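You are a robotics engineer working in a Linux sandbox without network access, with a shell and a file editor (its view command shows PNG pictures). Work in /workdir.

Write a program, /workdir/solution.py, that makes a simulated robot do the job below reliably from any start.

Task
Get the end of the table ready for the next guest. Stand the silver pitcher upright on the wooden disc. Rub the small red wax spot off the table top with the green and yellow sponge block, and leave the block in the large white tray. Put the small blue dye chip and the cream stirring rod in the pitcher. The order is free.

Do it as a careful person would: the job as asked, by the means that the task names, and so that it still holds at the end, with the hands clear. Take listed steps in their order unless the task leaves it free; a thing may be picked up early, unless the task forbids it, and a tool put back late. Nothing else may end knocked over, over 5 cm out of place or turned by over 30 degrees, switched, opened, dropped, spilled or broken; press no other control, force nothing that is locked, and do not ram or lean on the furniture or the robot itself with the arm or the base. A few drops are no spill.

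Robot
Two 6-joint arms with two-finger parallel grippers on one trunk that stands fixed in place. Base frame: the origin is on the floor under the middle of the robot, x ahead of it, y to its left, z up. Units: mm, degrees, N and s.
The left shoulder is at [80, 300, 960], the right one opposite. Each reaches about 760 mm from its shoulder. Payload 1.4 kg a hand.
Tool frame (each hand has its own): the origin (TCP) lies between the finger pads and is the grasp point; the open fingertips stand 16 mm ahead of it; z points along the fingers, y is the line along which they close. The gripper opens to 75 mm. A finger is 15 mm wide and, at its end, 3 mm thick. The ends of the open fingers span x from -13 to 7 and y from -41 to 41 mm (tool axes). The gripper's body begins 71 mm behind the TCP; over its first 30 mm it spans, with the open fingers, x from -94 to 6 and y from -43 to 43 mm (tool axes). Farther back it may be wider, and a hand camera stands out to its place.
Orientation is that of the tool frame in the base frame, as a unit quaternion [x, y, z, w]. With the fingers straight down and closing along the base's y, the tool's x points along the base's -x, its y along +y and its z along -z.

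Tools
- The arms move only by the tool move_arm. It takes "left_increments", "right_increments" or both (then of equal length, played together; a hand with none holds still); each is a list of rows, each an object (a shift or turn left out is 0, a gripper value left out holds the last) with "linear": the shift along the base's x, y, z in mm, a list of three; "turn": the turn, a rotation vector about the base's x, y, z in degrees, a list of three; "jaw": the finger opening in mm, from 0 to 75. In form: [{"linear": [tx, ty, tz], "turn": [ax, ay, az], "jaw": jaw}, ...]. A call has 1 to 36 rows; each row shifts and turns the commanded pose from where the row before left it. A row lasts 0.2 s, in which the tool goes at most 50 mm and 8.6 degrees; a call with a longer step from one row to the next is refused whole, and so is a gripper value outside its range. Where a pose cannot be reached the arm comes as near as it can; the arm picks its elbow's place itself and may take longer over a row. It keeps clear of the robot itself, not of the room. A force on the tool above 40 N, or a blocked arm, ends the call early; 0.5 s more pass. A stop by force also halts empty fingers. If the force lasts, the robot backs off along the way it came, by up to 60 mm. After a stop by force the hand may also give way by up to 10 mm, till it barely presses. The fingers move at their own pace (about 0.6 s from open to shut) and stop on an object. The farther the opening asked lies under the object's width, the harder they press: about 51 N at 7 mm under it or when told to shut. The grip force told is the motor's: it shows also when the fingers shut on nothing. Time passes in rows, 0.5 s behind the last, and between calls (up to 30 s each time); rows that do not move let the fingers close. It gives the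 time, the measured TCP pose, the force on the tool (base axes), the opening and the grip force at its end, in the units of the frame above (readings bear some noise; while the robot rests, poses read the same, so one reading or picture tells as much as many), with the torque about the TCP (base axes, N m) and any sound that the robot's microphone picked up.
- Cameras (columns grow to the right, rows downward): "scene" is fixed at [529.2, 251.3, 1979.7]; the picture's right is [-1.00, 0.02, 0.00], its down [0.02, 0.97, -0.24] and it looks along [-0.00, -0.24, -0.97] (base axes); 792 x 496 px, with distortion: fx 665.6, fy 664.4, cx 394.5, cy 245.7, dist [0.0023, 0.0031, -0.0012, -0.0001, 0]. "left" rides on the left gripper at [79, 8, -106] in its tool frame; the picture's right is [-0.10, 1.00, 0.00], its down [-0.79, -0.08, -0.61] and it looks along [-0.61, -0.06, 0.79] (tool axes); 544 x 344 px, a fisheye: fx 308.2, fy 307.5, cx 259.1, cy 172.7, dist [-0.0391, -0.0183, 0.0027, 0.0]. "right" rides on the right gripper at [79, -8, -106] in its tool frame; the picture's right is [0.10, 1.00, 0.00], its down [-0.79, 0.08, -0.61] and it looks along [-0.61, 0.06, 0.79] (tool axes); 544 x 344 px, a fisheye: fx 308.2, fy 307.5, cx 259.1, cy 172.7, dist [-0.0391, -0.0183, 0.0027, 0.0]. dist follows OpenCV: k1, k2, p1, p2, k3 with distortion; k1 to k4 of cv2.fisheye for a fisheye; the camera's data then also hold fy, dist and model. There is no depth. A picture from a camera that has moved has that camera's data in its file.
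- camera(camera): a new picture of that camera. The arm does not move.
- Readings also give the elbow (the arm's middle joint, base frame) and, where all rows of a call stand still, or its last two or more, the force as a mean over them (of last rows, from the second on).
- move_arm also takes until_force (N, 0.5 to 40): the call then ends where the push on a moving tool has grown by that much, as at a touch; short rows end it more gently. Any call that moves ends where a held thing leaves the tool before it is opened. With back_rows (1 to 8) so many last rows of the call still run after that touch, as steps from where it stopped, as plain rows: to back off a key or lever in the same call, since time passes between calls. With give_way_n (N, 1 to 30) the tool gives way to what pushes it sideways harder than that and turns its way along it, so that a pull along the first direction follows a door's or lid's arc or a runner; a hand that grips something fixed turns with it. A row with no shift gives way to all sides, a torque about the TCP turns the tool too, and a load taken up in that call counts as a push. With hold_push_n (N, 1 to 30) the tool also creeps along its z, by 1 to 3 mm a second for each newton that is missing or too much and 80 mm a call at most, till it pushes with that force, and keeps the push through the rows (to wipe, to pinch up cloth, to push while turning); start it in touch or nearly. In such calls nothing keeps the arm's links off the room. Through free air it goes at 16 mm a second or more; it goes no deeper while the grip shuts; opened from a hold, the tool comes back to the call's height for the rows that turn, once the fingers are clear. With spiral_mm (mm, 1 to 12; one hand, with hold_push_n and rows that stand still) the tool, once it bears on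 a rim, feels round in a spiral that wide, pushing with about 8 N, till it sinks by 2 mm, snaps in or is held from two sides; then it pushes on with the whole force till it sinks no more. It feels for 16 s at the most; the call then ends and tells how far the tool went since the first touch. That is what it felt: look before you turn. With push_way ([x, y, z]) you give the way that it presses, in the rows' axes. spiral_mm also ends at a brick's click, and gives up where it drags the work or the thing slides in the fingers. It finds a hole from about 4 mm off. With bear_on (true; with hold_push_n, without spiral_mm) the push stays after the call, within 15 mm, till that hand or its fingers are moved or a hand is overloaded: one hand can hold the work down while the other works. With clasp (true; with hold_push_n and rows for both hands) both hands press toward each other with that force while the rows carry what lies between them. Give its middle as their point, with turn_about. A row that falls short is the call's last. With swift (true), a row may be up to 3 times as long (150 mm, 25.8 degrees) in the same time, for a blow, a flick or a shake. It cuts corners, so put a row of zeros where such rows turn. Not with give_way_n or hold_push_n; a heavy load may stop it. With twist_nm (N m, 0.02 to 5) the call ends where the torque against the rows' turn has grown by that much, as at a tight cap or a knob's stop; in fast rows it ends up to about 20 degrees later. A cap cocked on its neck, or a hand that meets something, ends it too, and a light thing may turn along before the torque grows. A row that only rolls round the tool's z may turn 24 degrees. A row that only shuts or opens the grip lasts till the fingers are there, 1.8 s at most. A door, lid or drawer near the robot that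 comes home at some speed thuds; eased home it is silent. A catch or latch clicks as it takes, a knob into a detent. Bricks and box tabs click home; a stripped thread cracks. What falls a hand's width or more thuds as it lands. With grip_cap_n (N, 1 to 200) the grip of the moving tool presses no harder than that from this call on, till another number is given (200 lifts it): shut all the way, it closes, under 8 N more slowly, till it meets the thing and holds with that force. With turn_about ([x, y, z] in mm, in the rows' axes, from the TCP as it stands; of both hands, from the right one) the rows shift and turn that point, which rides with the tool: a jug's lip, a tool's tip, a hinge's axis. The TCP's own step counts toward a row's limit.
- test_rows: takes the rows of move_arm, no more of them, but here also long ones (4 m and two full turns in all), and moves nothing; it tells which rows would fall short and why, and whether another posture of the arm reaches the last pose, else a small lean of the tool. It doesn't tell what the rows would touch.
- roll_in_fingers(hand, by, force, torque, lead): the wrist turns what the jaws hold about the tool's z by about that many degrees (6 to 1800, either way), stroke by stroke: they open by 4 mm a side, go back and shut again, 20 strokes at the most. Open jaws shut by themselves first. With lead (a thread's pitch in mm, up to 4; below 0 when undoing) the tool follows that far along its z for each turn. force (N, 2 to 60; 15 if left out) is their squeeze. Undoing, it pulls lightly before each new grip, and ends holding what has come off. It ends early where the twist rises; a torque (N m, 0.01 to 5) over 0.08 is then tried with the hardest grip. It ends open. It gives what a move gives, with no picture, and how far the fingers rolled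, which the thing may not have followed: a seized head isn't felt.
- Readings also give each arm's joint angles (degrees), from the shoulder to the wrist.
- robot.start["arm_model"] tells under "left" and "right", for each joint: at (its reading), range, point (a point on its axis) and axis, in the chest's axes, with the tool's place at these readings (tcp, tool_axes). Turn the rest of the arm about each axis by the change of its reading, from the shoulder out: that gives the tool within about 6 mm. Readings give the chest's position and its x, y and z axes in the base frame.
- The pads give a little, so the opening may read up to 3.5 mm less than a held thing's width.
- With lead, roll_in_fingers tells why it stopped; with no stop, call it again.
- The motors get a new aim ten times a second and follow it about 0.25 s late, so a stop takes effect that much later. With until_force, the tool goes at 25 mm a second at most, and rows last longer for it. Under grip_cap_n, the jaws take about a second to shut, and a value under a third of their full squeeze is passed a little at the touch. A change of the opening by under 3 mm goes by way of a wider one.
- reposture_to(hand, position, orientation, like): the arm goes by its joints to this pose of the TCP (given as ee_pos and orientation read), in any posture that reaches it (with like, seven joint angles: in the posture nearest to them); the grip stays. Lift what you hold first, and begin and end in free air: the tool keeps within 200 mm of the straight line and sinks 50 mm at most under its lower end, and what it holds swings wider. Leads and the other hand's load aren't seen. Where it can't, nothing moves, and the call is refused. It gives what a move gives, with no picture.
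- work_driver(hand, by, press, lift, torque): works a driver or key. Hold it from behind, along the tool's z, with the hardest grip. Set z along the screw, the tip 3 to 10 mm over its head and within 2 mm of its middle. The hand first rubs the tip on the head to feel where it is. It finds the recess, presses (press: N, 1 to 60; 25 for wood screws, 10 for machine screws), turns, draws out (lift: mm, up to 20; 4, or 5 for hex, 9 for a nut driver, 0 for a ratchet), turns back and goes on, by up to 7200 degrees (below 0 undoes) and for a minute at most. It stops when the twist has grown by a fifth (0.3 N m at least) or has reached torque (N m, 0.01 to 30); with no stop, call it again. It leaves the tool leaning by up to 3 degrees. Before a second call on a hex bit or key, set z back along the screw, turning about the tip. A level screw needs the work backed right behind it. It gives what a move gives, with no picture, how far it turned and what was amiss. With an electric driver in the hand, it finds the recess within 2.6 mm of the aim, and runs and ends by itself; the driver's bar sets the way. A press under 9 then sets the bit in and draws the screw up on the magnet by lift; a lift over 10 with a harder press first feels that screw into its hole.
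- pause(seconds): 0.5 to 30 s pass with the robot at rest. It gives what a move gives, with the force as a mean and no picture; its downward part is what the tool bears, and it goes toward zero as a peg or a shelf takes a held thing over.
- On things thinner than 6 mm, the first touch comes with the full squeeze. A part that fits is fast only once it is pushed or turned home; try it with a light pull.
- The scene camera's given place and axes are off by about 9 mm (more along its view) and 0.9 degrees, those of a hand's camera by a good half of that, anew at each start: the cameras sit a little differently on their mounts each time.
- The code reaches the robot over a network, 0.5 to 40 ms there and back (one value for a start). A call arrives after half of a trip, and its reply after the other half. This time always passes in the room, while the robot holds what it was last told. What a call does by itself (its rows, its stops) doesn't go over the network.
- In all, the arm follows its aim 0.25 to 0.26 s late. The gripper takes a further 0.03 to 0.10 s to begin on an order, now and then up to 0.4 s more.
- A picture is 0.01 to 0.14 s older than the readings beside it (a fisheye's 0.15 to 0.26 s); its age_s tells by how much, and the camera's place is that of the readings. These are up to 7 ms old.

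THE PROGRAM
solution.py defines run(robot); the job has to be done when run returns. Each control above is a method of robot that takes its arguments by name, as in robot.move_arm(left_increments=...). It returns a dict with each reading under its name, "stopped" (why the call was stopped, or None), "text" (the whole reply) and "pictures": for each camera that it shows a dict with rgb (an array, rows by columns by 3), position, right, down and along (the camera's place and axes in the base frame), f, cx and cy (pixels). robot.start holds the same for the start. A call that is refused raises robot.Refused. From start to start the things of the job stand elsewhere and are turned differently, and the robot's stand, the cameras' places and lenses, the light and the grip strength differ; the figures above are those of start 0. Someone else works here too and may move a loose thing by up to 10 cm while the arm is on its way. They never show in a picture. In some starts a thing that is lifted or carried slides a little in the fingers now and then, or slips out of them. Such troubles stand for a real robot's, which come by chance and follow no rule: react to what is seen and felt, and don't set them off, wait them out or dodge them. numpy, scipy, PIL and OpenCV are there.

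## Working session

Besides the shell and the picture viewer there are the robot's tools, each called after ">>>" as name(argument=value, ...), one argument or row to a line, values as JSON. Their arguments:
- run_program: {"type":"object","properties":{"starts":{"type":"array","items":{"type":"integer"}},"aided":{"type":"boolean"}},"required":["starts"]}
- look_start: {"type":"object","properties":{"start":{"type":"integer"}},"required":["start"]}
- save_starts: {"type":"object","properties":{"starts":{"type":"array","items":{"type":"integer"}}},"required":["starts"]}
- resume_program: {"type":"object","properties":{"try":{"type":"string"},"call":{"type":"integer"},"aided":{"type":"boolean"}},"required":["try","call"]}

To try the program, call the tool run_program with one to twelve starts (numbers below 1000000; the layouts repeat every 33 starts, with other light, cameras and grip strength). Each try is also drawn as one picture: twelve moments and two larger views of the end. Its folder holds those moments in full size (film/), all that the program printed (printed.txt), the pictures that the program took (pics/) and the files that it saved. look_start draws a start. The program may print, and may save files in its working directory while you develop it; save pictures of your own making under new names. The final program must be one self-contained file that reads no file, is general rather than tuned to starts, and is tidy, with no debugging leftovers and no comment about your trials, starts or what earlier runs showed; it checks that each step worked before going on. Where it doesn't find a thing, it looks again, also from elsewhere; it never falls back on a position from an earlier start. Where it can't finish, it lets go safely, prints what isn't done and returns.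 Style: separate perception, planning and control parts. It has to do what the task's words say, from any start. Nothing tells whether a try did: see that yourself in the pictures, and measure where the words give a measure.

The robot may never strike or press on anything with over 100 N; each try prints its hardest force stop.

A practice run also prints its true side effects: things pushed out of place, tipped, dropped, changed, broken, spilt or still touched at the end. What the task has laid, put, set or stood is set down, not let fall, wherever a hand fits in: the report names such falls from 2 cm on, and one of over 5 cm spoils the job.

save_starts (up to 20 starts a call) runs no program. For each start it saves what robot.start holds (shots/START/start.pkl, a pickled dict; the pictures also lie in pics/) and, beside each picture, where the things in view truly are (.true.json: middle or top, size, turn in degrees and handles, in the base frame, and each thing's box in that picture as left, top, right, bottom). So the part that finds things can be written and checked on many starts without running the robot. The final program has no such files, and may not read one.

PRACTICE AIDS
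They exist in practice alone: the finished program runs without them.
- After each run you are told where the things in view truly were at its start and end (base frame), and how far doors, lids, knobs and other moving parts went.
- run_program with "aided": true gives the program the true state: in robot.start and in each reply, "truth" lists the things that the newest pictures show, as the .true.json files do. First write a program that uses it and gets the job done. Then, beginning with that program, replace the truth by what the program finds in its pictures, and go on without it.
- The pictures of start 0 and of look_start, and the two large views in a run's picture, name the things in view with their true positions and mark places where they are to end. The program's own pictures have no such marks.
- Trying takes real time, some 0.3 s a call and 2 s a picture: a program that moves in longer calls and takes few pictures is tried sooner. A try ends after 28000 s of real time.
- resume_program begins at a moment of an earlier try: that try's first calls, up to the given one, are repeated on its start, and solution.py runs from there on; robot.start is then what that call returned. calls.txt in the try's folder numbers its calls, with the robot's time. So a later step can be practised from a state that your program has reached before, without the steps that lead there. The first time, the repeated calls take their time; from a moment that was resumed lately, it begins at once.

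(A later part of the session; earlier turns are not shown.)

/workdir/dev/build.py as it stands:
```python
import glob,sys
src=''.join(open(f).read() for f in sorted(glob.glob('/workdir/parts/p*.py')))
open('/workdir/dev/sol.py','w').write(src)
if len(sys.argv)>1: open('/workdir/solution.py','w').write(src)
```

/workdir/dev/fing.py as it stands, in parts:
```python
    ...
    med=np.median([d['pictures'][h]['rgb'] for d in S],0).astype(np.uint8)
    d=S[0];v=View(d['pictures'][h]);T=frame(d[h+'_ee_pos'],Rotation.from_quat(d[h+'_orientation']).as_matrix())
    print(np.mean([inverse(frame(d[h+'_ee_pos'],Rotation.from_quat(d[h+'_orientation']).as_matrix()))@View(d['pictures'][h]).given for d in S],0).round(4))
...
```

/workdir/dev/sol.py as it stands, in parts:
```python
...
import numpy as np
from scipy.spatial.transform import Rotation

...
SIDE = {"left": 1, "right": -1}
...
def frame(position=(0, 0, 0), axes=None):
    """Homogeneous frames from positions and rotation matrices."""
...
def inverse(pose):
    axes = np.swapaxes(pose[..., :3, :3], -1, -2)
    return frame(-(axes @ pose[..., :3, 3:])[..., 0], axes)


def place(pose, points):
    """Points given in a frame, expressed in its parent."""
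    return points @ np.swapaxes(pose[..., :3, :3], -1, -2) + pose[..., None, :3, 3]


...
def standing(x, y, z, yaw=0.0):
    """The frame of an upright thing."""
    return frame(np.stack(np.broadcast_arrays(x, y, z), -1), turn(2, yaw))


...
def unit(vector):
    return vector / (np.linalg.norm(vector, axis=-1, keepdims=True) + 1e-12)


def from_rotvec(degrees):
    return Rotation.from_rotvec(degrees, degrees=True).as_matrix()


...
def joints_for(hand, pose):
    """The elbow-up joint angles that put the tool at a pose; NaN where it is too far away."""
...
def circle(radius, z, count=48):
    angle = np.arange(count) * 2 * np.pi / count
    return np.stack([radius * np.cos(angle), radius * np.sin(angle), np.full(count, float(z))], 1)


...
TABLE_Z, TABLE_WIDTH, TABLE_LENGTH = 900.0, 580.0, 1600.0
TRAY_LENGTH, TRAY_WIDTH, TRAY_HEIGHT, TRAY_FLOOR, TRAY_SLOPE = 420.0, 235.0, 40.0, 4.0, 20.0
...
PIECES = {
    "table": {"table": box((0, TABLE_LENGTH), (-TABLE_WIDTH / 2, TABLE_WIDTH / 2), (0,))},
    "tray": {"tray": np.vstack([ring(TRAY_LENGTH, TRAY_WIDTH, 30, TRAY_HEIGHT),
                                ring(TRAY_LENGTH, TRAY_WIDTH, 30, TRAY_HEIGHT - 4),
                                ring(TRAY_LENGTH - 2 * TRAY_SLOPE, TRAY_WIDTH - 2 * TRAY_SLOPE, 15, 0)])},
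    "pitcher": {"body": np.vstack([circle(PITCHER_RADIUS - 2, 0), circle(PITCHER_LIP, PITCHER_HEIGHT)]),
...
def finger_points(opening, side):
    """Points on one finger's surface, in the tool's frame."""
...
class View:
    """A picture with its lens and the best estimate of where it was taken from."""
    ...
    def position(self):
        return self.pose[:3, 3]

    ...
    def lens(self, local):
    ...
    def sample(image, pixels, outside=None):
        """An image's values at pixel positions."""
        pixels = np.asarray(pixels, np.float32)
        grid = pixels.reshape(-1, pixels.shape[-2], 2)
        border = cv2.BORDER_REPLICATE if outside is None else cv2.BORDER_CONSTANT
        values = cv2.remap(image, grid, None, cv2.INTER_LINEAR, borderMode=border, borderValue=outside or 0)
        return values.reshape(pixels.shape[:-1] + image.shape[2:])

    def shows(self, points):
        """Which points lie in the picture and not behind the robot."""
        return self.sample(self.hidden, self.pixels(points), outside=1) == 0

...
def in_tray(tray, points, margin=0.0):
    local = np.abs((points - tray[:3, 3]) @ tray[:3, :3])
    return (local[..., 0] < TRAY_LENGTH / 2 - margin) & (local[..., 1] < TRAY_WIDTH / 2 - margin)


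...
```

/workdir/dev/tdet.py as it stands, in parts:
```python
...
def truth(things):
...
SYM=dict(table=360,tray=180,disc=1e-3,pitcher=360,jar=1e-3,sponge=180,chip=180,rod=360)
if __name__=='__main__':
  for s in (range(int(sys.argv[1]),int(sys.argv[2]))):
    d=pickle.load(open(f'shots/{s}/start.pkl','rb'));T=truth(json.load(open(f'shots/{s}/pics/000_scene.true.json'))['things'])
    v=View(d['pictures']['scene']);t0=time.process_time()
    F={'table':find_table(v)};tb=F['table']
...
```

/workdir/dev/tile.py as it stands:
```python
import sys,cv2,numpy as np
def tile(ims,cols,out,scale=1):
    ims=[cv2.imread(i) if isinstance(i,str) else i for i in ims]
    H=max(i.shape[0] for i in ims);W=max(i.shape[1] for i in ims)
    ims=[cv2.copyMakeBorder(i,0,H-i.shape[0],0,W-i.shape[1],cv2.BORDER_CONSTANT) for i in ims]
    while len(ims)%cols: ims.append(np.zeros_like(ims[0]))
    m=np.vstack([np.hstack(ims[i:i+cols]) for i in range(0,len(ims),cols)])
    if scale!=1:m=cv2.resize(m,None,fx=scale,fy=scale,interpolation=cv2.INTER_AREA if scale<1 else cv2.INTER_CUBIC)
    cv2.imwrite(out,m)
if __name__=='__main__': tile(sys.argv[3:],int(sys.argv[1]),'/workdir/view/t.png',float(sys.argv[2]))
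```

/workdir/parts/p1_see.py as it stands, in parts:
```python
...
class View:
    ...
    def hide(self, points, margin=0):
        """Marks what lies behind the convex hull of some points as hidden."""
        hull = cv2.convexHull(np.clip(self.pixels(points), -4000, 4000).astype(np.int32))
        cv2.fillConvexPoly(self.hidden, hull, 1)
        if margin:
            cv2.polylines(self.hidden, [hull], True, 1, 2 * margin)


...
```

```bash
cd /workdir; cat > parts/p2_fit.py <<'E'


# ======================================================================================
# Perception: outlines, and the joint estimate of cameras, arms and things
# ======================================================================================

# The cue that is higher on each piece than beside it, and the least step that counts as its edge.
EDGE_CUES = {"table": ("wood", 0.035), "tray": ("pale", 0.035), "body": (None, 0.12), "grip": ("dark", 0.06),
             "bar": ("dark", 0.06), "disc": ("light", 0.04), "scourer": ("green", 0.05), "chip": ("blue", 0.08),
             "shaft": ("cream", 0.02), "knob": ("cream", 0.02), "fingers": ("dark", 0.08)}

# The open right gripper's outline as its own camera sees it, in the tool's frame; the left is its mirror.
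FINGER_OUTLINE = [
    [[6, -61.7, -66.5], [6, -61.9, -53.8], [6, -53.3, -30.5], [6, -45.3, -10.6], [6, -41.8, 9.6]],
    [[-8.1, -37.8, 13.2], [-17.3, -38.3, 6.3], [-45.8, -40.5, -22.0]],
    [[4.7, -23.9, -62.0], [3.6, -6.0, -62.0]],
    [[-16.7, 4.0, -62.0], [-16.4, 22.0, -62.0]],
    [[-56.7, 42.0, -35.6], [-34.8, 40.0, -10.7], [-7.2, 37.8, 13.6]],
    [[6, 40.5, 12.1], [6, 45.0, -9.3], [6, 53.6, -29.9], [6, 62.9, -53.0]],
    [[6, 62.0, -59.8], [6, 40.0, -74.6]],
]


def subdivide(view, pose, chain, spacing=7.0):
    """Points along a chain of corners, some pixels apart in the picture, and the chain's direction there."""
    chain = np.asarray(chain, float)
    share = np.linspace(0, 1, 200 if len(chain) < 8 else 24, endpoint=False)[None, :, None]
    sides = np.diff(chain, axis=0)[:, None]
    dense = (chain[:-1, None] + share * sides).reshape(-1, 3)
    direction = unit(sides + 0 * share).reshape(-1, 3)
    steps = np.linalg.norm(np.diff(view.pixels(place(pose, dense)), axis=0), axis=1)
    run = np.cumsum(np.minimum(steps, 3 * spacing))
    index = np.searchsorted(run, np.arange(spacing / 2, run[-1], spacing))
    return dense[index], direction[index]


def silhouette(view, pose, corners):
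    """The corners of a convex piece that form its outline in a picture, in order and closed."""
    rays = place(pose, corners) - view.position
    ahead = unit(unit(rays).mean(0))
    depth = rays @ ahead
    if depth.min() < 10 or ahead @ view.pose[:3, 2] < 0.2:
        return None
    right = unit(np.cross(ahead, [0.1, 0.9, 0.3]))
    flat = np.stack([rays @ right, rays @ np.cross(ahead, right)], 1) / depth[:, None]
    order = cv2.convexHull((flat * 1000).astype(np.float32), clockwise=False, returnPoints=False)[:, 0]
    return corners[np.append(order, order[0])]


def outline_points(view, pose, thing, piece):
    """Points on a piece's outline, in the thing's frame, with their outward normals in the picture."""
    if piece == "table":
        half = TABLE_WIDTH / 2
        chain = [[1000, -half, 0], [0, -half, 0], [0, half, 0], [1000, half, 0]]
    else:
        chain = silhouette(view, pose, PIECES[thing][piece])
        if chain is None:
            return np.zeros((0, 3)), np.zeros((0, 2))
    size = np.ptp(view.pixels(place(pose, np.array(chain, float))), axis=0).max()
    points, direction = subdivide(view, pose, chain, np.clip(size / 12, 2.0, 8.0))
    return points, picture_normals(view, pose, points, direction)


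def picture_normals(view, pose, points, direction):
    tangent = unit(view.pixels(place(pose, points + 0.1 * direction)) - view.pixels(place(pose, points)))
    return tangent[:, ::-1] * [1, -1]


FACES = {(thing, piece): np.unique(ConvexHull(corners, qhull_options="QJ").equations.round(2), axis=0)
         for thing, pieces in PIECES.items() if thing != "table" for piece, corners in pieces.items()}


def behind(view, points, pose, faces, margin=3.0):
    """Which points a convex piece hides from the camera, or nearly so."""
    start = place(inverse(pose), points) @ faces[:, :3].T + faces[:, 3] - margin
    end = place(inverse(pose), view.position[None]) @ faces[:, :3].T + faces[:, 3] - margin
    crossing = start / (start - end + 1e-9)
    enter = np.where(start > 0, np.where(end > 0, np.inf, crossing), 0).max(1)
    leave = np.where((start <= 0) & (end > 0), crossing, 1).min(1)
    return enter < leave


def unobstructed(view, points, owner, poses):
    """Which points of a piece are in the picture, and hidden neither by the robot nor by other pieces."""
    clear = view.shows(points) & (unit(points - view.position) @ view.pose[:3, 2] > 0.5)
    for (thing, piece), faces in FACES.items():
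        if thing not in poses or (thing, piece) == owner or (piece, owner[1]) == ("foam", "scourer"):
            continue
        hidden = behind(view, points, poses[thing], faces)
        if thing == "tray":
            rays = view.position - points
            at_rim = points + rays * np.maximum((TABLE_Z + TRAY_HEIGHT + 3 - points[:, 2:]) / rays[:, 2:], 0)
            hidden &= ~(in_tray(poses[thing], points, 5) & in_tray(poses[thing], at_rim, 8))
        clear &= ~hidden
    return clear


def find_edges(view, pixels, normals, piece, reach):
    """How far along each normal the piece's edge lies, in pixels; NaN where none shows."""
    cue, least = EDGE_CUES[piece]
    steps = np.arange(-reach - 2, reach + 2.1, 0.5)
    line = pixels[:, None] + steps[:, None] * normals[:, None]
    along = normals[:, None, ::-1] * [1.5, -1.5]

    def drop(name):
        profile = sum(view.sample(view.cues[name], line + k * along) for k in (-1, 0, 1)) / 3
        return (profile[:, :-8] + 2 * profile[:, 2:-6] - 2 * profile[:, 6:-2] - profile[:, 8:]) / 3

    response = drop(cue) if cue else np.hypot(drop("light"), 4 * drop("wood"))
    if piece != "fingers":
        covered = view.sample(view.hidden, line, outside=1)
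        response *= cv2.dilate(covered, np.ones((1, 9), np.uint8))[:, 4:-4] == 0
    steps = steps[4:-4]
    best = np.argmax(response * np.exp(-0.5 * (steps / (0.8 * reach)) ** 2), axis=1).clip(2, len(steps) - 3)
    rows = np.arange(len(best))
    best = (best - 1 + np.argmax([response[rows, best + k] for k in (-1, 0, 1)], axis=0))
    before, peak, after = (response[rows, best + k] for k in (-1, 0, 1))
    fine = np.clip(0.25 * (before - after) / np.minimum(before - 2 * peak + after, -1e-9), -0.5, 0.5)
    return np.where((peak > least) & (peak >= before) & (peak >= after), steps[best] + fine, np.nan)


class Edges:
    """Measured edge positions for points on one piece's outline."""

    def __init__(self, view, pose, thing, piece, points, normals, reach):
        pixels = view.pixels(place(pose, points))
        offsets = find_edges(view, pixels, normals, piece, reach)
        found = np.isfinite(offsets)
        self.thing, self.piece, self.expected = thing, piece, len(points)
        self.points, self.normals = points[found], normals[found]
        self.targets = pixels[found] + offsets[found, None] * self.normals
        self.pixels_per_mm = view.focal[0] / np.linalg.norm(place(pose, self.points) - view.position, axis=1)
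        self.noise = np.hypot(0.5, 0.8 * self.pixels_per_mm)

    def misfit(self, view, relative):
        """Distances from the edges in pixels, for poses of the thing in the camera's frame."""
        return ((view.lens(place(relative, self.points)) - self.targets) * self.normals).sum(-1)


class Belief:
    """A Gaussian estimate of named groups of numbers."""

    def __init__(self):
        self.slots, self.mean, self.covariance = {}, np.zeros(0), np.zeros((0, 0))

    def reset(self, name, sigma):
        """Starts a group anew at zero, unrelated to the others."""
        if name not in self.slots:
            self.slots[name] = slice(len(self.mean), len(self.mean) + len(sigma))
            self.mean = np.pad(self.mean, (0, len(sigma)))
            self.covariance = np.pad(self.covariance, (0, len(sigma)))
        slot = self.slots[name]
        self.mean[slot] = self.covariance[slot] = self.covariance[:, slot] = 0
        self.covariance[slot, slot] = np.diag(np.square(sigma))

    def loosen(self, name, sigma):
        self.covariance[self.slots[name], self.slots[name]] += np.diag(np.square(sigma))

    def get(self, name, state=None):
        return (self.mean if state is None else state)[..., self.slots[name]]

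    def solve(self, misfits, start, noise, weights, slack):
        """The robust fit of this belief and some measurements: (mean, covariance)."""
        state, prior = start.copy(), np.linalg.inv(self.covariance)
        for _ in range(4):
            values = misfits(state + 1e-3 * np.vstack([np.zeros(len(state)), np.eye(len(state))]))
            error, slopes = values[0], (values[1:] - values[0]) / 1e-3
            width = np.hypot(noise, slack)
            weight = weights / width ** 2 / (1 + (error / (1.5 * width)) ** 2) ** 2
            information = prior + (slopes * weight) @ slopes.T
            state += np.linalg.solve(information, prior @ (self.mean - state) - slopes @ (weight * error))
        return state, np.linalg.inv(information)


def nudge(values):
    """The small change of frame that six numbers stand for: a shift and a rotation vector."""
    return frame(values[..., :3], from_rotvec(values[..., 3:]))
E
sed -i 's/^from scipy.spatial.transform import Rotation/from scipy.spatial import ConvexHull\nfrom scipy.spatial.transform import Rotation/' parts/p0_base.py
cat > dev/ana.py <<'E'
import sys,pickle,time;sys.path.insert(0,'/workdir/dev')
from sol import *
from tdet import truth
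from tile import tile
np.set_printoptions(precision=1,suppress=True,linewidth=170)
def rpose(r,h): return frame(r[h+'_ee_pos'],Rotation.from_quat(r[h+'_orientation']).as_matrix())
def overlay(v,obs,poses):
    im=cv2.resize(v.rgb[:,:,::-1],None,fx=1.5,fy=1.5,interpolation=cv2.INTER_CUBIC)
    hid=cv2.resize(v.hidden,im.shape[1::-1]);im[hid>0]=im[hid>0]*.7+[60,0,0]
    for e in obs:
        m=e.misfit(v,inverse(v.pose)@poses[e.thing])
        for u,t,k in zip(v.pixels(place(poses[e.thing],e.points)),e.targets,m):
            cv2.circle(im,tuple(((u+.5)*1.5).astype(int)),1,(0,255,0) if abs(k)<1.5 else (0,0,255),-1)
    return im
def measure(v,poses,reach):
    obs=[]
    for th,pose in poses.items():
        for pc in PIECES.get(th,{}):
            if pc not in EDGE_CUES: continue
            p,n=outline_points(v,pose,th,pc)
            if not len(p):continue
            ok=unobstructed(v,place(pose,p),(th,pc),poses)
            if ok.sum()>=3: obs.append(Edges(v,pose,th,pc,p[ok],n[ok],reach))
    return obs
def fit(B,v,cam,posef,meas,sched):
    x=B.mean.copy()
    for reach in sched:
        v.pose=cam(x);obs=meas(v,{k:f(x) for k,f in posef.items()},reach)
        def mis(X):
            ci=inverse(cam(X));rel={k:ci@posef[k](X) for k in {e.thing for e in obs}}
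            return np.concatenate([e.misfit(v,rel[e.thing]) for e in obs],-1)
        x,C=B.solve(mis,x,np.concatenate([e.noise for e in obs]),np.concatenate([np.full(len(e.points),min(1,15/max(1,len(e.points)))) for e in obs]),(reach-3)/3)
    B.mean,B.covariance=x,C;v.pose=cam(x)
    return obs
def fingers(h):
    def meas(v,poses,reach):
        P=[];N=[]
        for ch in FINGER_OUTLINE:
            ch=np.array(ch,float)
            if h=='left': ch=(ch*[1,-1,1])[::-1]
            p,d=subdivide(v,np.eye(4),ch,8);P.append(p);N.append(picture_normals(v,np.eye(4),p,d))
        return [Edges(v,np.eye(4),'tool','fingers',np.vstack(P),np.vstack(N),reach)]
    return meas
def mount_fit(pics,h,M0):
    B=Belief();B.reset('m',[4,4,4,.4,.4,.4])
    for p in pics:
        v=View(p);obs=fit(B,v,lambda X:M0@nudge(X),{'tool':lambda X:np.eye(4)},fingers(h),(24,12,6,3))
    return B.mean,v,obs
if __name__=='__main__':
    for h in SIDE:
        A=[]
        for s in range(40):
            d=pickle.load(open(f'shots/{s}/start.pkl','rb'));M0=inverse(rpose(d,h))@View(d['pictures'][h]).given
            m,v,obs=mount_fit([d['pictures'][h]],h,M0);e=obs[0].misfit(v,inverse(v.pose));A.append(np.r_[m,np.median(abs(e))*10,(abs(e)<2).sum()/obs[0].expected*10])
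        print(h,np.mean(A,0),np.std(A,0),np.min(A,0),np.max(A,0))
E
python3 dev/build.py; python3 dev/ana.py
```

```text
left [-0.1 -0.   1.8  0.  -0.   0.   4.7  7.9] [3.2 2.9 6.4 0.1 0.1 0.1 1.8 1.1] [ -8.7  -8.6 -12.8  -0.1  -0.2  -0.3   2.5   3.6] [ 6.4  4.6 11.3  0.2  0.1  0.2 10.   9.1]
right [-0.   0.1 -0.4 -0.   0.  -0.   4.1  7.7] [2.7 2.7 4.5 0.1 0.1 0.1 1.3 1.1] [-6.  -8.  -9.2 -0.1 -0.2 -0.2  2.1  3.3] [ 4.6  6.3 11.3  0.1  0.1  0.1  7.5  8.9]
```

```bash
cd /workdir; cat > dev/ana2.py <<'E'
from ana import *
def hide_hand(v,tool,w):
    for s in(1,-1):
        P=finger_points(w,s);v.hide(place(tool,P[P[:,2]>=-10]),3);v.hide(place(tool,P[P[:,2]<=-10]),4)
    v.hide(place(tool,box((-94,6),(-62,62),(-62,-70))),4);v.hidden[305:]=1
    v.hidden[v.rgb.max(2)<4]=1
out={}
for run in sys.argv[1:]:
    D=pickle.load(open(f'runs/{run}/log.pkl','rb'));T=truth(D['start']['truth']);T.pop('jar',None)
    T['table']=T['table']@standing(-3,25,0);T['rod']=T['rod']@standing(0,0,0,3)
    B=Belief()
    for k in T: B.reset(k,{'table':[8,8,1e-2],'rod':[2,2,1.5]}.get(k,[.6,.6,.5]))
    posef={k:(lambda X,k=k:T[k]@standing(B.get(k,X)[...,0],B.get(k,X)[...,1],0,B.get(k,X)[...,2])) for k in T}
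    ims=[];mount={};rows=[]
    for h in SIDE:
        L=[e for e in D['log'] if e['cam']==h];M0=inverse(rpose(L[0]['read'],h))@View(L[0]['pic']).given
        m,v,obs=mount_fit([e['pic'] for e in L[:6] if e['read'][h+'_opening']>74],h,M0);mount[h]=M0@nudge(m);print(run,h,'mount',m)
    for e in D['log']:
        v=View(e['pic']);h=e['cam']
        if h=='scene':
            if 'scene' in B.slots: continue
            B.reset('scene',[7,7,14,.7,.7,.7]);obs=fit(B,v,lambda X:v.given@nudge(B.get('scene',X)),posef,measure,(25,12,6,3,3));print('scene',B.get('scene'),B.get('table'),B.get('rod'))
            continue
        tr=rpose(e['read'],h);v.pose=tr@mount[h];hide_hand(v,tr,e['read'][h+'_opening'])
        B.reset('shot',[10,10,10,4,4,4])
        obs=fit(B,v,lambda X:tr@nudge(B.get('shot',X))@mount[h],posef,measure,(36,24,14,8,4,3))
        P={k:f(B.mean) for k,f in posef.items()}
        err=np.concatenate([o.misfit(v,inverse(v.pose)@P[o.thing]) for o in obs])
        tt=tr@nudge(B.get('shot'));q=np.delete(e['read'][h+'_joint angles'],2);dq=joints_for(h,tt)-joints_for(h,tr)
        sd=np.sqrt(np.diag(B.covariance)[B.slots['shot']]);good=(abs(err)<1.5).sum()/sum(o.expected for o in obs)
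        print(h[0],q.round().astype(int),'dp',tt[:3,3]-tr[:3,3],'dr',B.get('shot')[3:],'dq',dq,'sd %.1f %.1f'%(sd[:3].max(),sd[3:].max()),'good %.2f'%good)
        rows.append(dict(h=h,tr=tr,tt=tt,cov=B.covariance[B.slots['shot'],B.slots['shot']].copy(),good=good,read=e['read'],cmd=e['cmd'][h]))
        ims.append(overlay(v,obs,P))
    print({k:B.get(k) for k in T})
    pickle.dump(rows,open(f'runs/{run}/rows.pkl','wb'))
    tile(ims[0:28:5],2,'view/t.png')
E
time python3 dev/ana2.py 007_start9
```

```text
007_start9 left mount [-1.2 -3.1 -4.8  0.2 -0.1  0.2]
007_start9 right mount [-5.7 -0.2 -9.1 -0.1  0.2  0.3]
scene [ 0.2  4.4 -4.1 -0.2  0.4  1.5] [ 3.6 -1.2 -0. ] [ 0.4  0.7 -0.8]
r [44 10 88 28 86 73] dp [-1.9 -0.1  8.6] dr [-1.1 -2.5  1.5] dq [ 1.1 -1.7  1.3 -1.3  3.   2.2] sd 2.0 0.4 good 0.81
r [ 21   6 110  28  51  10] dp [ 0.6 -4.6  2.8] dr [ 0.1 -0.7  0.8] dq [-0.8 -0.8  0.5 -0.1 -0.3  0.5] sd 1.4 0.3 good 0.68
r [40 44 28 83 84 13] dp [0.8 1.1 9.5] dr [ 0.2 -2.7  2.1] dq [ 0.1 -3.6  4.8 -3.8  0.9  2.4] sd 0.8 0.2 good 0.77
r [33 10 89 50 76 19] dp [-6.5  1.7  3.5] dr [ 1.2 -1.1  1.5] dq [ 1.3 -1.7  1.3 -0.5  2.3  2.8] sd 1.1 0.2 good 0.64
r [ 62  11  90  33 123 -70] dp [-10.1   1.2   2.9] dr [1.8 0.8 3.1] dq [ 1.8 -0.8  1.1 -1.   2.7  3.8] sd 2.5 0.5 good 0.92
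r [ 50  15  64  80 108 110] dp [ 0.6  3.2 -1.4] dr [-4.  -1.8  2.1] dq [ 1.9 -3.2  6.1 -5.6  3.9  2.9] sd 2.3 0.4 good 0.59
r [21 -9 94 61 58 10] dp [-5.5 -0.3  8.2] dr [ 1.1 -1.3  1.3] dq [ 0.8 -1.7 -0.3  0.4  1.8  2.7] sd 1.3 0.2 good 0.71
r [29 15 78 52 79 56] dp [-2.5  0.7  7.1] dr [-0.4 -2.3  0.9] dq [ 0.9 -2.   1.4 -1.1  2.2  1.9] sd 2.1 0.5 good 0.72
r [ 56   2 118   7 100  66] dp [-5.7  2.7  7.1] dr [-1.5 -2.2  2.2] dq [ 1.8 -1.7  1.9 -2.3  2.9  2.9] sd 2.2 0.3 good 0.58
r [ 48  34  50  67 100  62] dp [-3.5 10.7  4.8] dr [-1.8 -2.7  2. ] dq [ 1.8 -2.   3.5 -4.   2.6  3. ] sd 1.7 0.3 good 0.71
r [ 54  39  53  60 107 -51] dp [-7.   2.1  5.5] dr [1.7 0.  3.2] dq [ 1.  -1.4  1.5 -1.1  1.6  3.8] sd 1.2 0.4 good 0.82
r [ 49  -1 107  31 101 -30] dp [-5.3  1.7 -2.3] dr [ 1.3 -2.1  2.7] dq [ 0.7 -2.1  3.7 -4.   0.7  2.8] sd 2.0 0.4 good 0.64
r [ 35  52  24  82  72 -41] dp [-2.6  6.3 24. ] dr [ 4.9 -2.5  1. ] dq [ 1.4 -7.3  9.  -7.3  2.8  3.9] sd 1.0 0.3 good 0.74
r [  2 -24 115  65  58 -85] dp [-2.7 -8.2  7.2] dr [0.8 1.4 1.1] dq [-1.2 -0.5 -1.5  2.   1.   0.2] sd 0.9 0.1 good 0.61
l [14 21 62 82 87  6] dp [-2.8 -1.6 -3.9] dr [ 1.2 -0.8 -2.6] dq [-0.5 -2.2  4.2 -2.9 -1.2  2.2] sd 1.1 0.2 good 0.69
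l [ 34 -38 133  36  95 -65] dp [-4.4 -0.3 -1.5] dr [ 1.2  0.  -3.6] dq [-0.   0.4 -1.1  1.8 -0.5  3.7] sd 1.1 0.1 good 0.71
l [ 35 -12 102  54  93  36] dp [-4.8  2.   0.8] dr [ 0.9 -0.1 -0.7] dq [-0.3 -1.6  1.4 -0.4 -0.9  0.4] sd 0.8 0.1 good 0.61
l [ 54  27  57  79 116  14] dp [ 5.8 -1.6 -0.2] dr [ 0.7  0.9 -2. ] dq [-1.1  2.1 -3.5  1.7 -1.2  1.2] sd 1.2 0.2 good 0.59
l [  9   0 116  25  57  30] dp [-3.5 -1.5  2.5] dr [-0.1  0.5 -2.1] dq [ 0.1 -0.4 -0.1  1.1 -0.1  1.9] sd 0.7 0.1 good 0.52
l [ 16  -8 106  52  99  87] dp [-2.6  4.5  1.1] dr [ 0.4  1.9 -2.7] dq [-2.  -1.5  1.6 -0.7 -3.   0.9] sd 1.3 0.5 good 0.71
l [ 32 -13 119  32  92  13] dp [-2.   1.2  0.8] dr [ 0.1  0.6 -4. ] dq [-0.8 -0.2 -0.2  1.  -0.7  3.4] sd 0.7 0.1 good 0.58
l [ 19 -13 106  50  59 -69] dp [-6.3 -0.1  2.3] dr [ 0.5  0.1 -3.4] dq [ 0.2 -0.2 -0.9  1.6  0.   3.3] sd 1.2 0.1 good 0.76
l [ -4 -11  99  59  64  61] dp [-4.2 -1.4  3.6] dr [ 0.5  1.1 -1. ] dq [-0.5 -0.5  0.1  0.8 -1.5  0.5] sd 1.6 0.3 good 0.59
l [ -7 -17 111  48  65 -32] dp [-5.5 -1.8  3.9] dr [ 1.   0.  -4.2] dq [-0.9  0.  -1.1  2.  -1.4  3.2] sd 1.2 0.1 good 0.56
l [ -9 -20 108  58  66  89] dp [-4.4  4.2 -2.9] dr [ 0.7  2.  -1.2] dq [-2.6 -1.1  2.5 -1.  -3.5 -0.8] sd 4.7 1.0 good 0.73
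l [ 42   0  78  84 120  77] dp [-6.2 -0.8  5. ] dr [-0.1  2.2 -3.3] dq [-0.4 -0.4 -1.3  2.  -2.3  3.1] sd 1.2 0.2 good 0.70
l [  12  -17  106   59   61 -114] dp [-6.4  5.8  4.8] dr [ 0.6 -0.2 -3.2] dq [-0.9 -0.1 -1.9  3.2 -0.4  2. ] sd 1.0 0.1 good 0.76
l [ -5 -25 133  37  69  80] dp [-4.3  1.2 -1.8] dr [ 0.8  1.4 -1. ] dq [-1.6 -1.   1.8 -0.8 -2.5 -0.2] sd 1.5 0.5 good 0.54
{'pitcher': array([-1.4,  0.2, -0.6]), 'disc': array([ 0.9, -0.3, -0. ]), 'sponge': array([ 0. , -0.1,  0. ]), 'tray': array([-0.5, -1.5,  0.1]), 'chip': array([0.1, 1. , 0.2]), 'rod': array([ 2.9,  1.2, -1.5]), 'table': array([ 2. ,  0.2, -0. ])}
real	0m15.250s
user	0m14.906s
sys	0m0.410s
```

View /workdir/view/t.png

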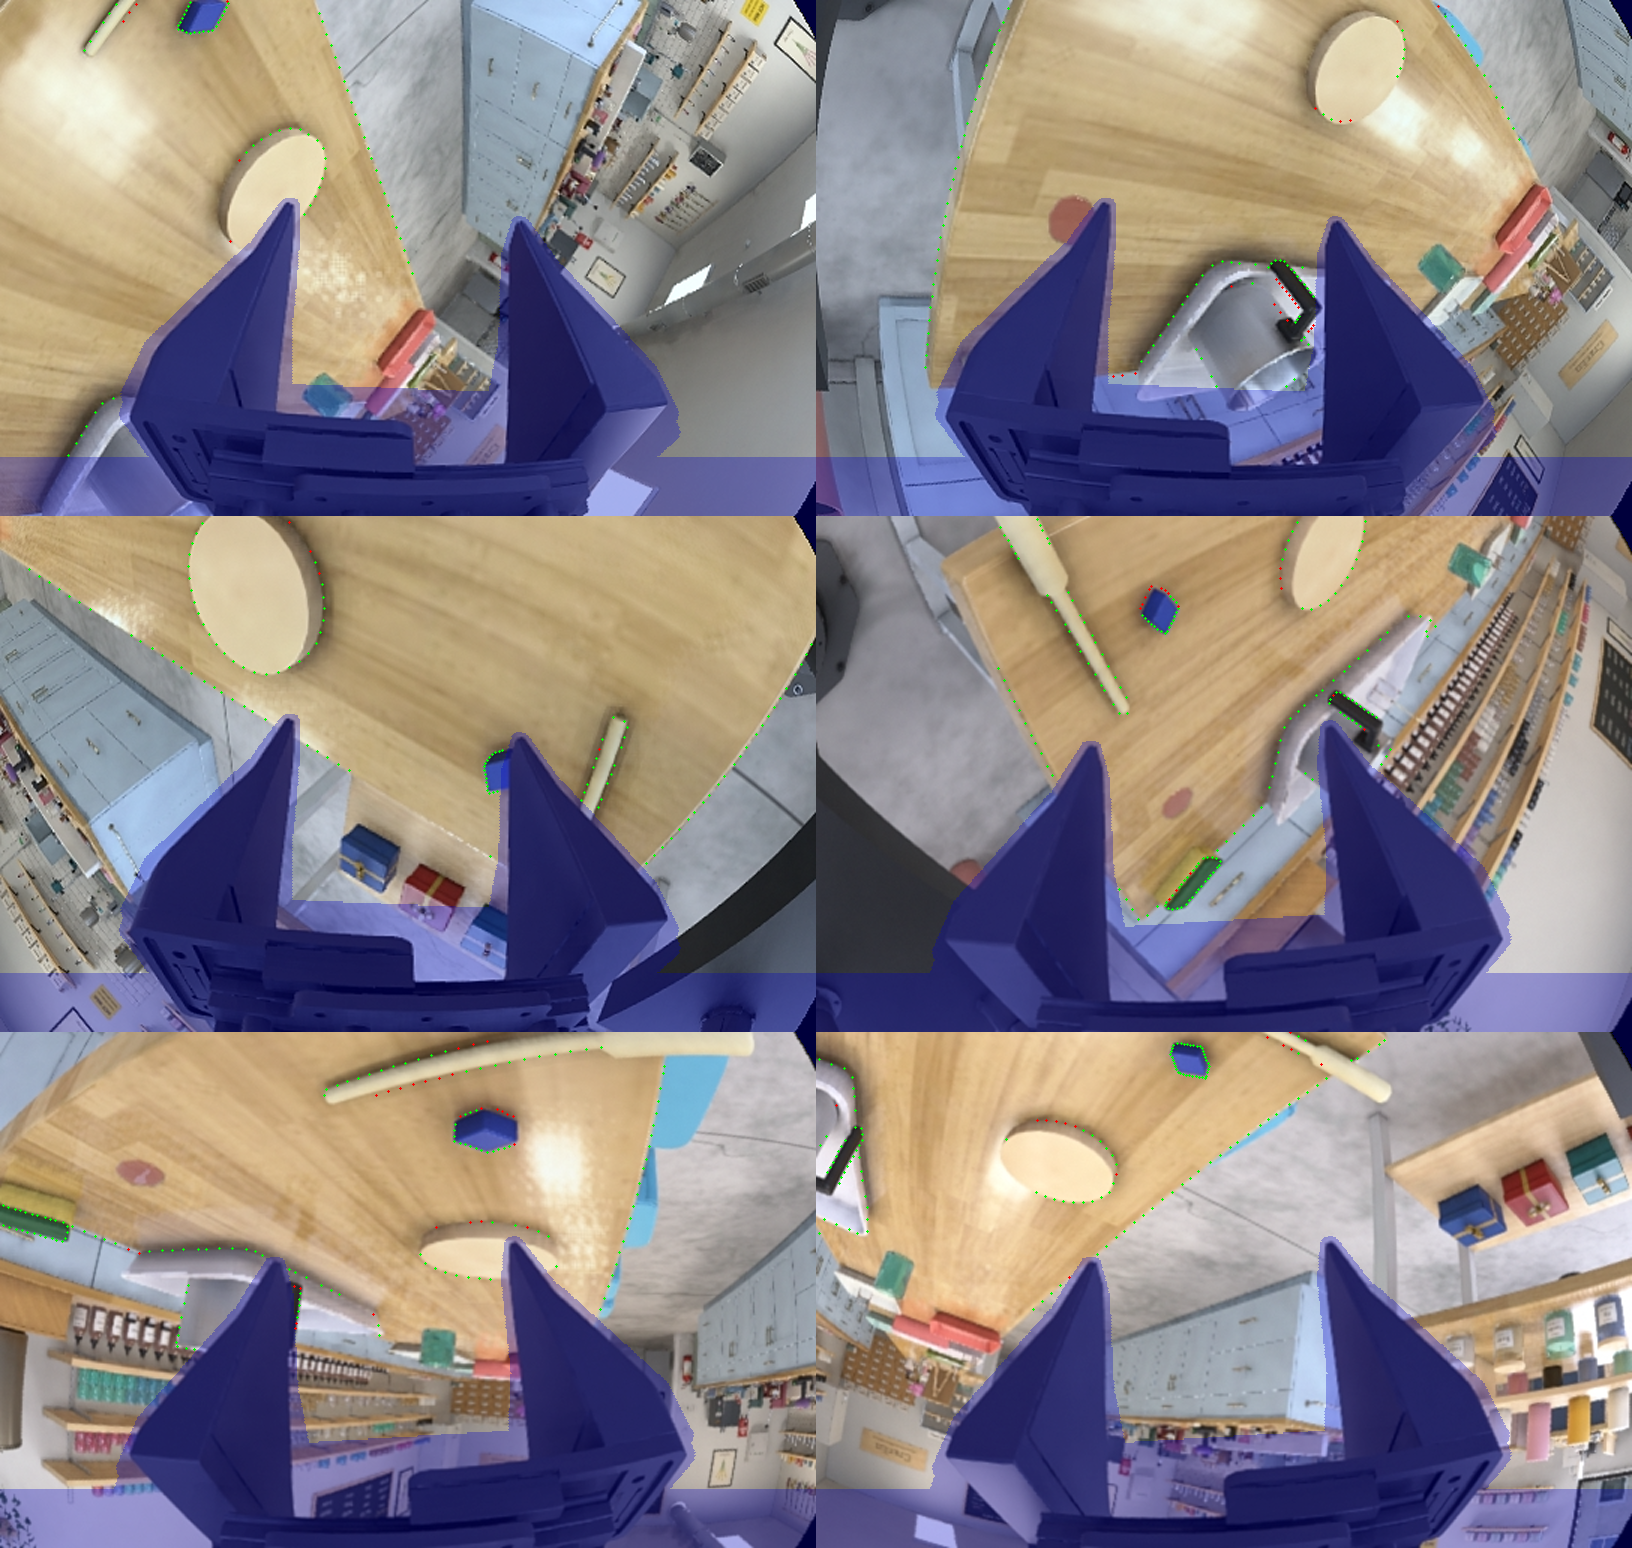

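```bash
cd /workdir; python3 - <<'E'
import re
s=open('dev/ana2.py').read()
s=s.replace("ims.append(overlay(v,obs,P))","ims.append(overlay(v,obs,P));SH.append((v.pose,v.focal,v.centre,v.dist,P,obs,v.rgb,v.hidden)) if good>.55 else 0")
s=s.replace("out={}","SH=[]").replace("        print(h[0],q","        if len(sys.argv)<3:print(h[0],q")
s+="pickle.dump(SH,open('dev/sh.pkl','wb'))\n"
open('dev/ana2.py','w').write(s)
E
cat > dev/shape.py <<'E'
from ana import *
SH=pickle.load(open('dev/sh.pkl','rb'))
R={};best={}
for pose,f,c,dist,P,obs,rgb,hid in SH:
    v=View.__new__(View);v.pose,v.focal,v.centre,v.dist,v.fisheye=pose,f,c,dist,True
    for e in obs:
        if not len(e.points):continue
        rel=inverse(pose)@P[e.thing];r=e.misfit(v,rel);p=e.points.copy()
        J=[]
        rad=unit(p*[1,1,0]);radyz=unit((p-[0,0,7])*[0,1,1])
        if e.piece in('body','disc'):basis=[rad,UP+0*p]
        elif e.piece in('shaft','knob'):basis=[radyz,UP+0*p,np.sign(p)*[1,0,0]]
        elif e.piece in('grip','bar'):basis=[np.sign(p-[112,0,0])*[1,0,0],np.sign(p)*[0,1,0],UP+0*p,[1,0,0]+0*p]
        else:basis=[np.sign(p)*[1,0,0],np.sign(p)*[0,1,0],UP+0*p]
        for b in basis:
            e.points=p+b*.1;J.append((e.misfit(v,rel)-r)/.1)
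        e.points=p
        zs=PIECES[e.thing][e.piece][:,2];lev=p[:,2]>=(zs.min()+zs.max())/2
        if e.piece in('shaft','knob'):lev=p[:,0]>(-20 if e.piece=='shaft' else 70)
        for l in(0,1):
            k=(lev==l)&(abs(r)<4+2*e.pixels_per_mm)
            R.setdefault((e.piece,l),[]).append((np.array(J).T[k]/e.noise[k,None],r[k]/e.noise[k]))
        if e.expected>10: best.setdefault(e.piece,[]).append((np.median(e.pixels_per_mm)*min(1,e.expected/28),v,P[e.thing],e.thing,rgb))
for k,L in sorted(R.items()):
    J=np.vstack([a for a,b in L]);r=np.concatenate([b for a,b in L])
    if len(r)<10:continue
    x=np.zeros(J.shape[1])
    for i in range(10):
        w=1/(1+(r+J@x)**2);x=-np.linalg.solve((J.T*w)@J+np.eye(len(x)),(J.T*w)@r)
    print(k,len(r),x,'rms %.2f -> %.2f'%(np.median(abs(r)),np.median(abs(r+J@x))))
ims=[]
for pc in('chip','grip','scourer','knob'):
    for sc,v,P,th,rgb in sorted(best[pc],key=lambda t:-t[0])[:12:3]:
        pts=PIECES[th][pc] if pc!='grip' else np.vstack([PIECES[th]['grip'],PIECES[th]['bar']])
        u=v.pixels(place(P,pts));c=(u.min(0)+u.max(0))/2;s=300/(np.ptp(u,axis=0).max()*1.4)
        M=np.array([[s,0,150-s*c[0]],[0,s,150-s*c[1]]]);im=cv2.warpAffine(rgb[:,:,::-1],M,(300,300),flags=cv2.INTER_CUBIC)
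        for x in u*s+M[:,2]:cv2.circle(im,tuple(x.round().astype(int)),2,(0,0,255),-1)
        ims.append(im[::-1,::-1])
tile(ims,4,'view/t.png')
E
python3 dev/ana2.py 007_start5 007_start9 007_start12 007_start18 005_start0; python3 dev/shape.py
```

```text
007_start5 left mount [-8.6 -0.7 -9.6 -0.1 -0.4  0.2]
007_start5 right mount [ 0.4  3.  -2.1 -0.1  0.  -0.3]
scene [ 0.3 -5.8 -5.8  0.4  0.5  0.4] [4.1 1.3 0. ] [ 0.6  0.4 -0.7]
{'pitcher': array([-0.7,  0.2,  0. ]), 'disc': array([1.3, 0.6, 0. ]), 'sponge': array([ 0.1, -0.4,  0.2]), 'tray': array([ 0.8, -0.4, -0.8]), 'chip': array([0.8, 0.2, 0.1]), 'rod': array([ 3.9, -0.1, -1.9]), 'table': array([3.1, 1.6, 0. ])}
007_start9 left mount [-1.2 -3.1 -4.8  0.2 -0.1  0.2]
007_start9 right mount [-5.7 -0.2 -9.1 -0.1  0.2  0.3]
scene [ 0.2  4.4 -4.1 -0.2  0.4  1.5] [ 3.6 -1.2 -0. ] [ 0.4  0.7 -0.8]
{'pitcher': array([-1.4,  0.2, -0.6]), 'disc': array([ 0.9, -0.3, -0. ]), 'sponge': array([ 0. , -0.1,  0. ]), 'tray': array([-0.5, -1.5,  0.1]), 'chip': array([0.1, 1. , 0.2]), 'rod': array([ 2.9,  1.2, -1.5]), 'table': array([ 2. ,  0.2, -0. ])}
007_start12 left mount [ 4.7 -2.   6.7 -0.1 -0.  -0.4]
007_start12 right mount [-2.6 -2.6  3.9  0.1 -0.1 -0.2]
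scene [10.3  3.6  9.5 -0.6  1.3  0.2] [ 3.9 -1.4 -0. ] [ 0.8  0.6 -0.7]
{'pitcher': array([-1.1,  0. ,  0.2]), 'disc': array([ 0.4, -0.1,  0.1]), 'sponge': array([0.4, 0. , 0.3]), 'tray': array([ 0.2, -1.7,  0.4]), 'chip': array([-0.2,  0.4, -0.3]), 'rod': array([ 2.7,  0.9, -1.3]), 'table': array([ 3.3,  0.4, -0. ])}
007_start18 left mount [-0.8  4.1 11.2  0.1 -0.1 -0. ]
007_start18 right mount [-2.9 -1.  -0.7  0.2 -0.2 -0.5]
scene [ 3.   2.4 -0.3  0.5 -0.2 -0.4] [ 5.1 -0.5  0. ] [ 0.4 -0.6 -0.8]
{'pitcher': array([ 0.4, -0.5,  0.4]), 'disc': array([ 0.9, -0.7, -0. ]), 'sponge': array([ 0.6, -0.7, -0.1]), 'tray': array([-1.2,  2. , -0.2]), 'chip': array([ 0.6, -0.8,  0.3]), 'rod': array([ 1.6, -1.5, -2.2]), 'table': array([ 5.6, -2. ,  0. ])}
005_start0 left mount [-0.   3.1  2.8 -0.1 -0.1 -0.1]
005_start0 right mount [-0.4  1.  -6.5 -0.   0.1 -0. ]
scene [ -5.8 -10.1 -17.7   0.6  -0.4   0.3] [ 4.3  1.3 -0. ] [ 0.4 -0.5 -1. ]
{'pitcher': array([ 0.3,  0.3, -0.2]), 'disc': array([1. , 0.7, 0. ]), 'sponge': array([ 0.1, -0.5, -0.4]), 'tray': array([1.7, 0.8, 1.5]), 'chip': array([-0.2, -0.6, -0.1]), 'rod': array([ 2.2, -0.2, -1.5]), 'table': array([3.6, 2.7, 0. ])}
('bar', 0) 238 [-0.  -2.3 -1.5  0. ] rms 0.51 -> 0.50
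('bar', 1) 104 [-0.   0.2 -2.1  0. ] rms 1.96 -> 0.77
('body', 0) 377 [2.1 2.1] rms 1.18 -> 0.71
('body', 1) 801 [0.7 0.7] rms 0.91 -> 0.75
('chip', 0) 1091 [-0.5 -0.5  0.6] rms 0.85 -> 0.51
('chip', 1) 1181 [-0.4 -0.2 -0.7] rms 0.69 -> 0.47
('disc', 0) 740 [0.  1.9] rms 1.02 -> 0.71
('disc', 1) 1398 [ 0.1 -0.2] rms 0.32 -> 0.32
('grip', 0) 752 [-0.7 -0.4 -1.4 -0. ] rms 0.74 -> 0.63
('grip', 1) 408 [-0.6 -0.4 -0.  -0.1] rms 0.60 -> 0.59
('knob', 0) 131 [0.1 0.1 0. ] rms 0.31 -> 0.30
('knob', 1) 232 [ 0.   0.7 -0.2] rms 0.42 -> 0.33
('scourer', 0) 599 [1.2 1.1 1.7] rms 0.47 -> 0.43
('scourer', 1) 713 [ 0.4  0.6 -0.4] rms 0.32 -> 0.35
('shaft', 0) 1042 [-0.9 -1.1  0.3] rms 0.84 -> 0.46
('shaft', 1) 600 [-0.7 -0.1  0. ] rms 0.81 -> 0.46
('table', 1) 4633 [-0.   0.1 -0.3] rms 0.34 -> 0.33
('tray', 0) 1415 [2.  1.2 1.1] rms 0.70 -> 0.63
('tray', 1) 958 [1.  0.6 0.7] rms 0.95 -> 0.80
```

View /workdir/view/t.png

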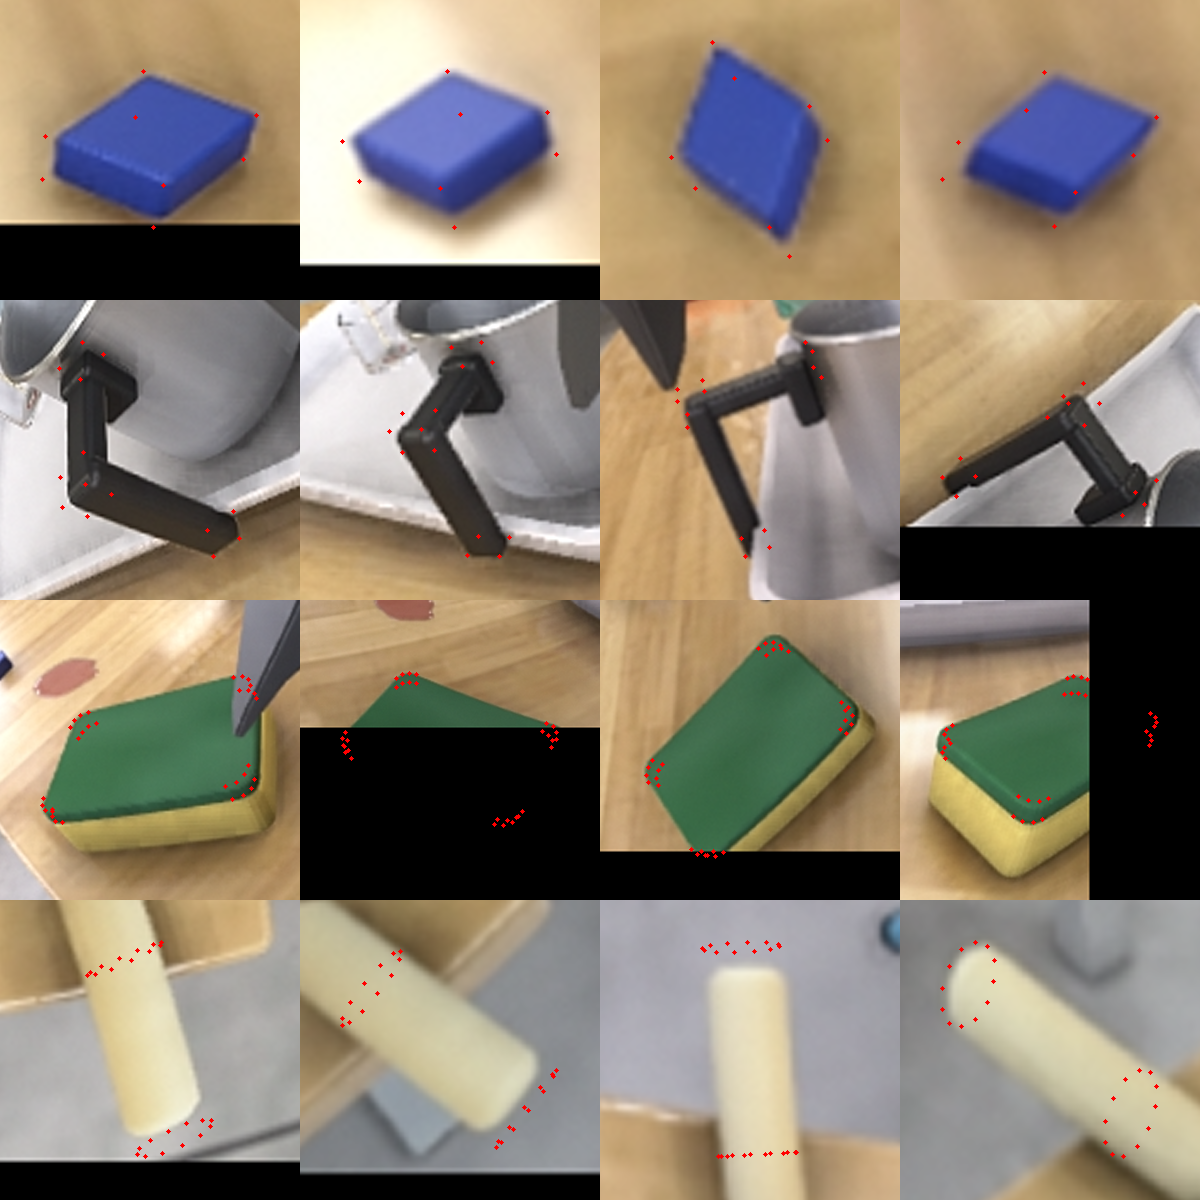

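```bash
cd /workdir; cat > dev/rodv.py <<'E'
from ana import *
SH=pickle.load(open('dev/sh.pkl','rb'));L=[]
for pose,f,c,dist,P,obs,rgb,hid in SH:
    v=View.__new__(View);v.pose,v.focal,v.centre,v.dist,v.fisheye,v.hidden=pose,f,c,dist,True,hid
    pts=place(P['rod'],np.array([[x,0,7.] for x in range(-95,96,10)]))
    if v.shows(pts).all():
        x,y=np.meshgrid(np.arange(-100,100,.2),np.arange(-18,18,.2))
        im=v.sample(rgb,v.pixels(place(P['rod'],np.stack([x,y,7.3+.037*x],-1))))[:,:,::-1].copy()
        for k in range(-100,100,10):cv2.line(im,(k*5+500,0),(k*5+500,20 if k%50 else 40),(0,0,255))
        for k in range(-15,16,5):cv2.line(im,(0,k*5+90),(15,k*5+90),(0,0,255))
        d=v.position-pts[10];cv2.putText(im,'elev %.0f dist %.0f'%(np.degrees(np.arcsin(unit(d)[2])),np.linalg.norm(d)),(30,170),0,.5,(255,0,0))
        L.append((np.linalg.norm(d),im))
L.sort(key=lambda t:t[0]);tile([i for d,i in L[:5]],1,'view/t.png')
E
python3 dev/rodv.py
```

```text
(no output)
```

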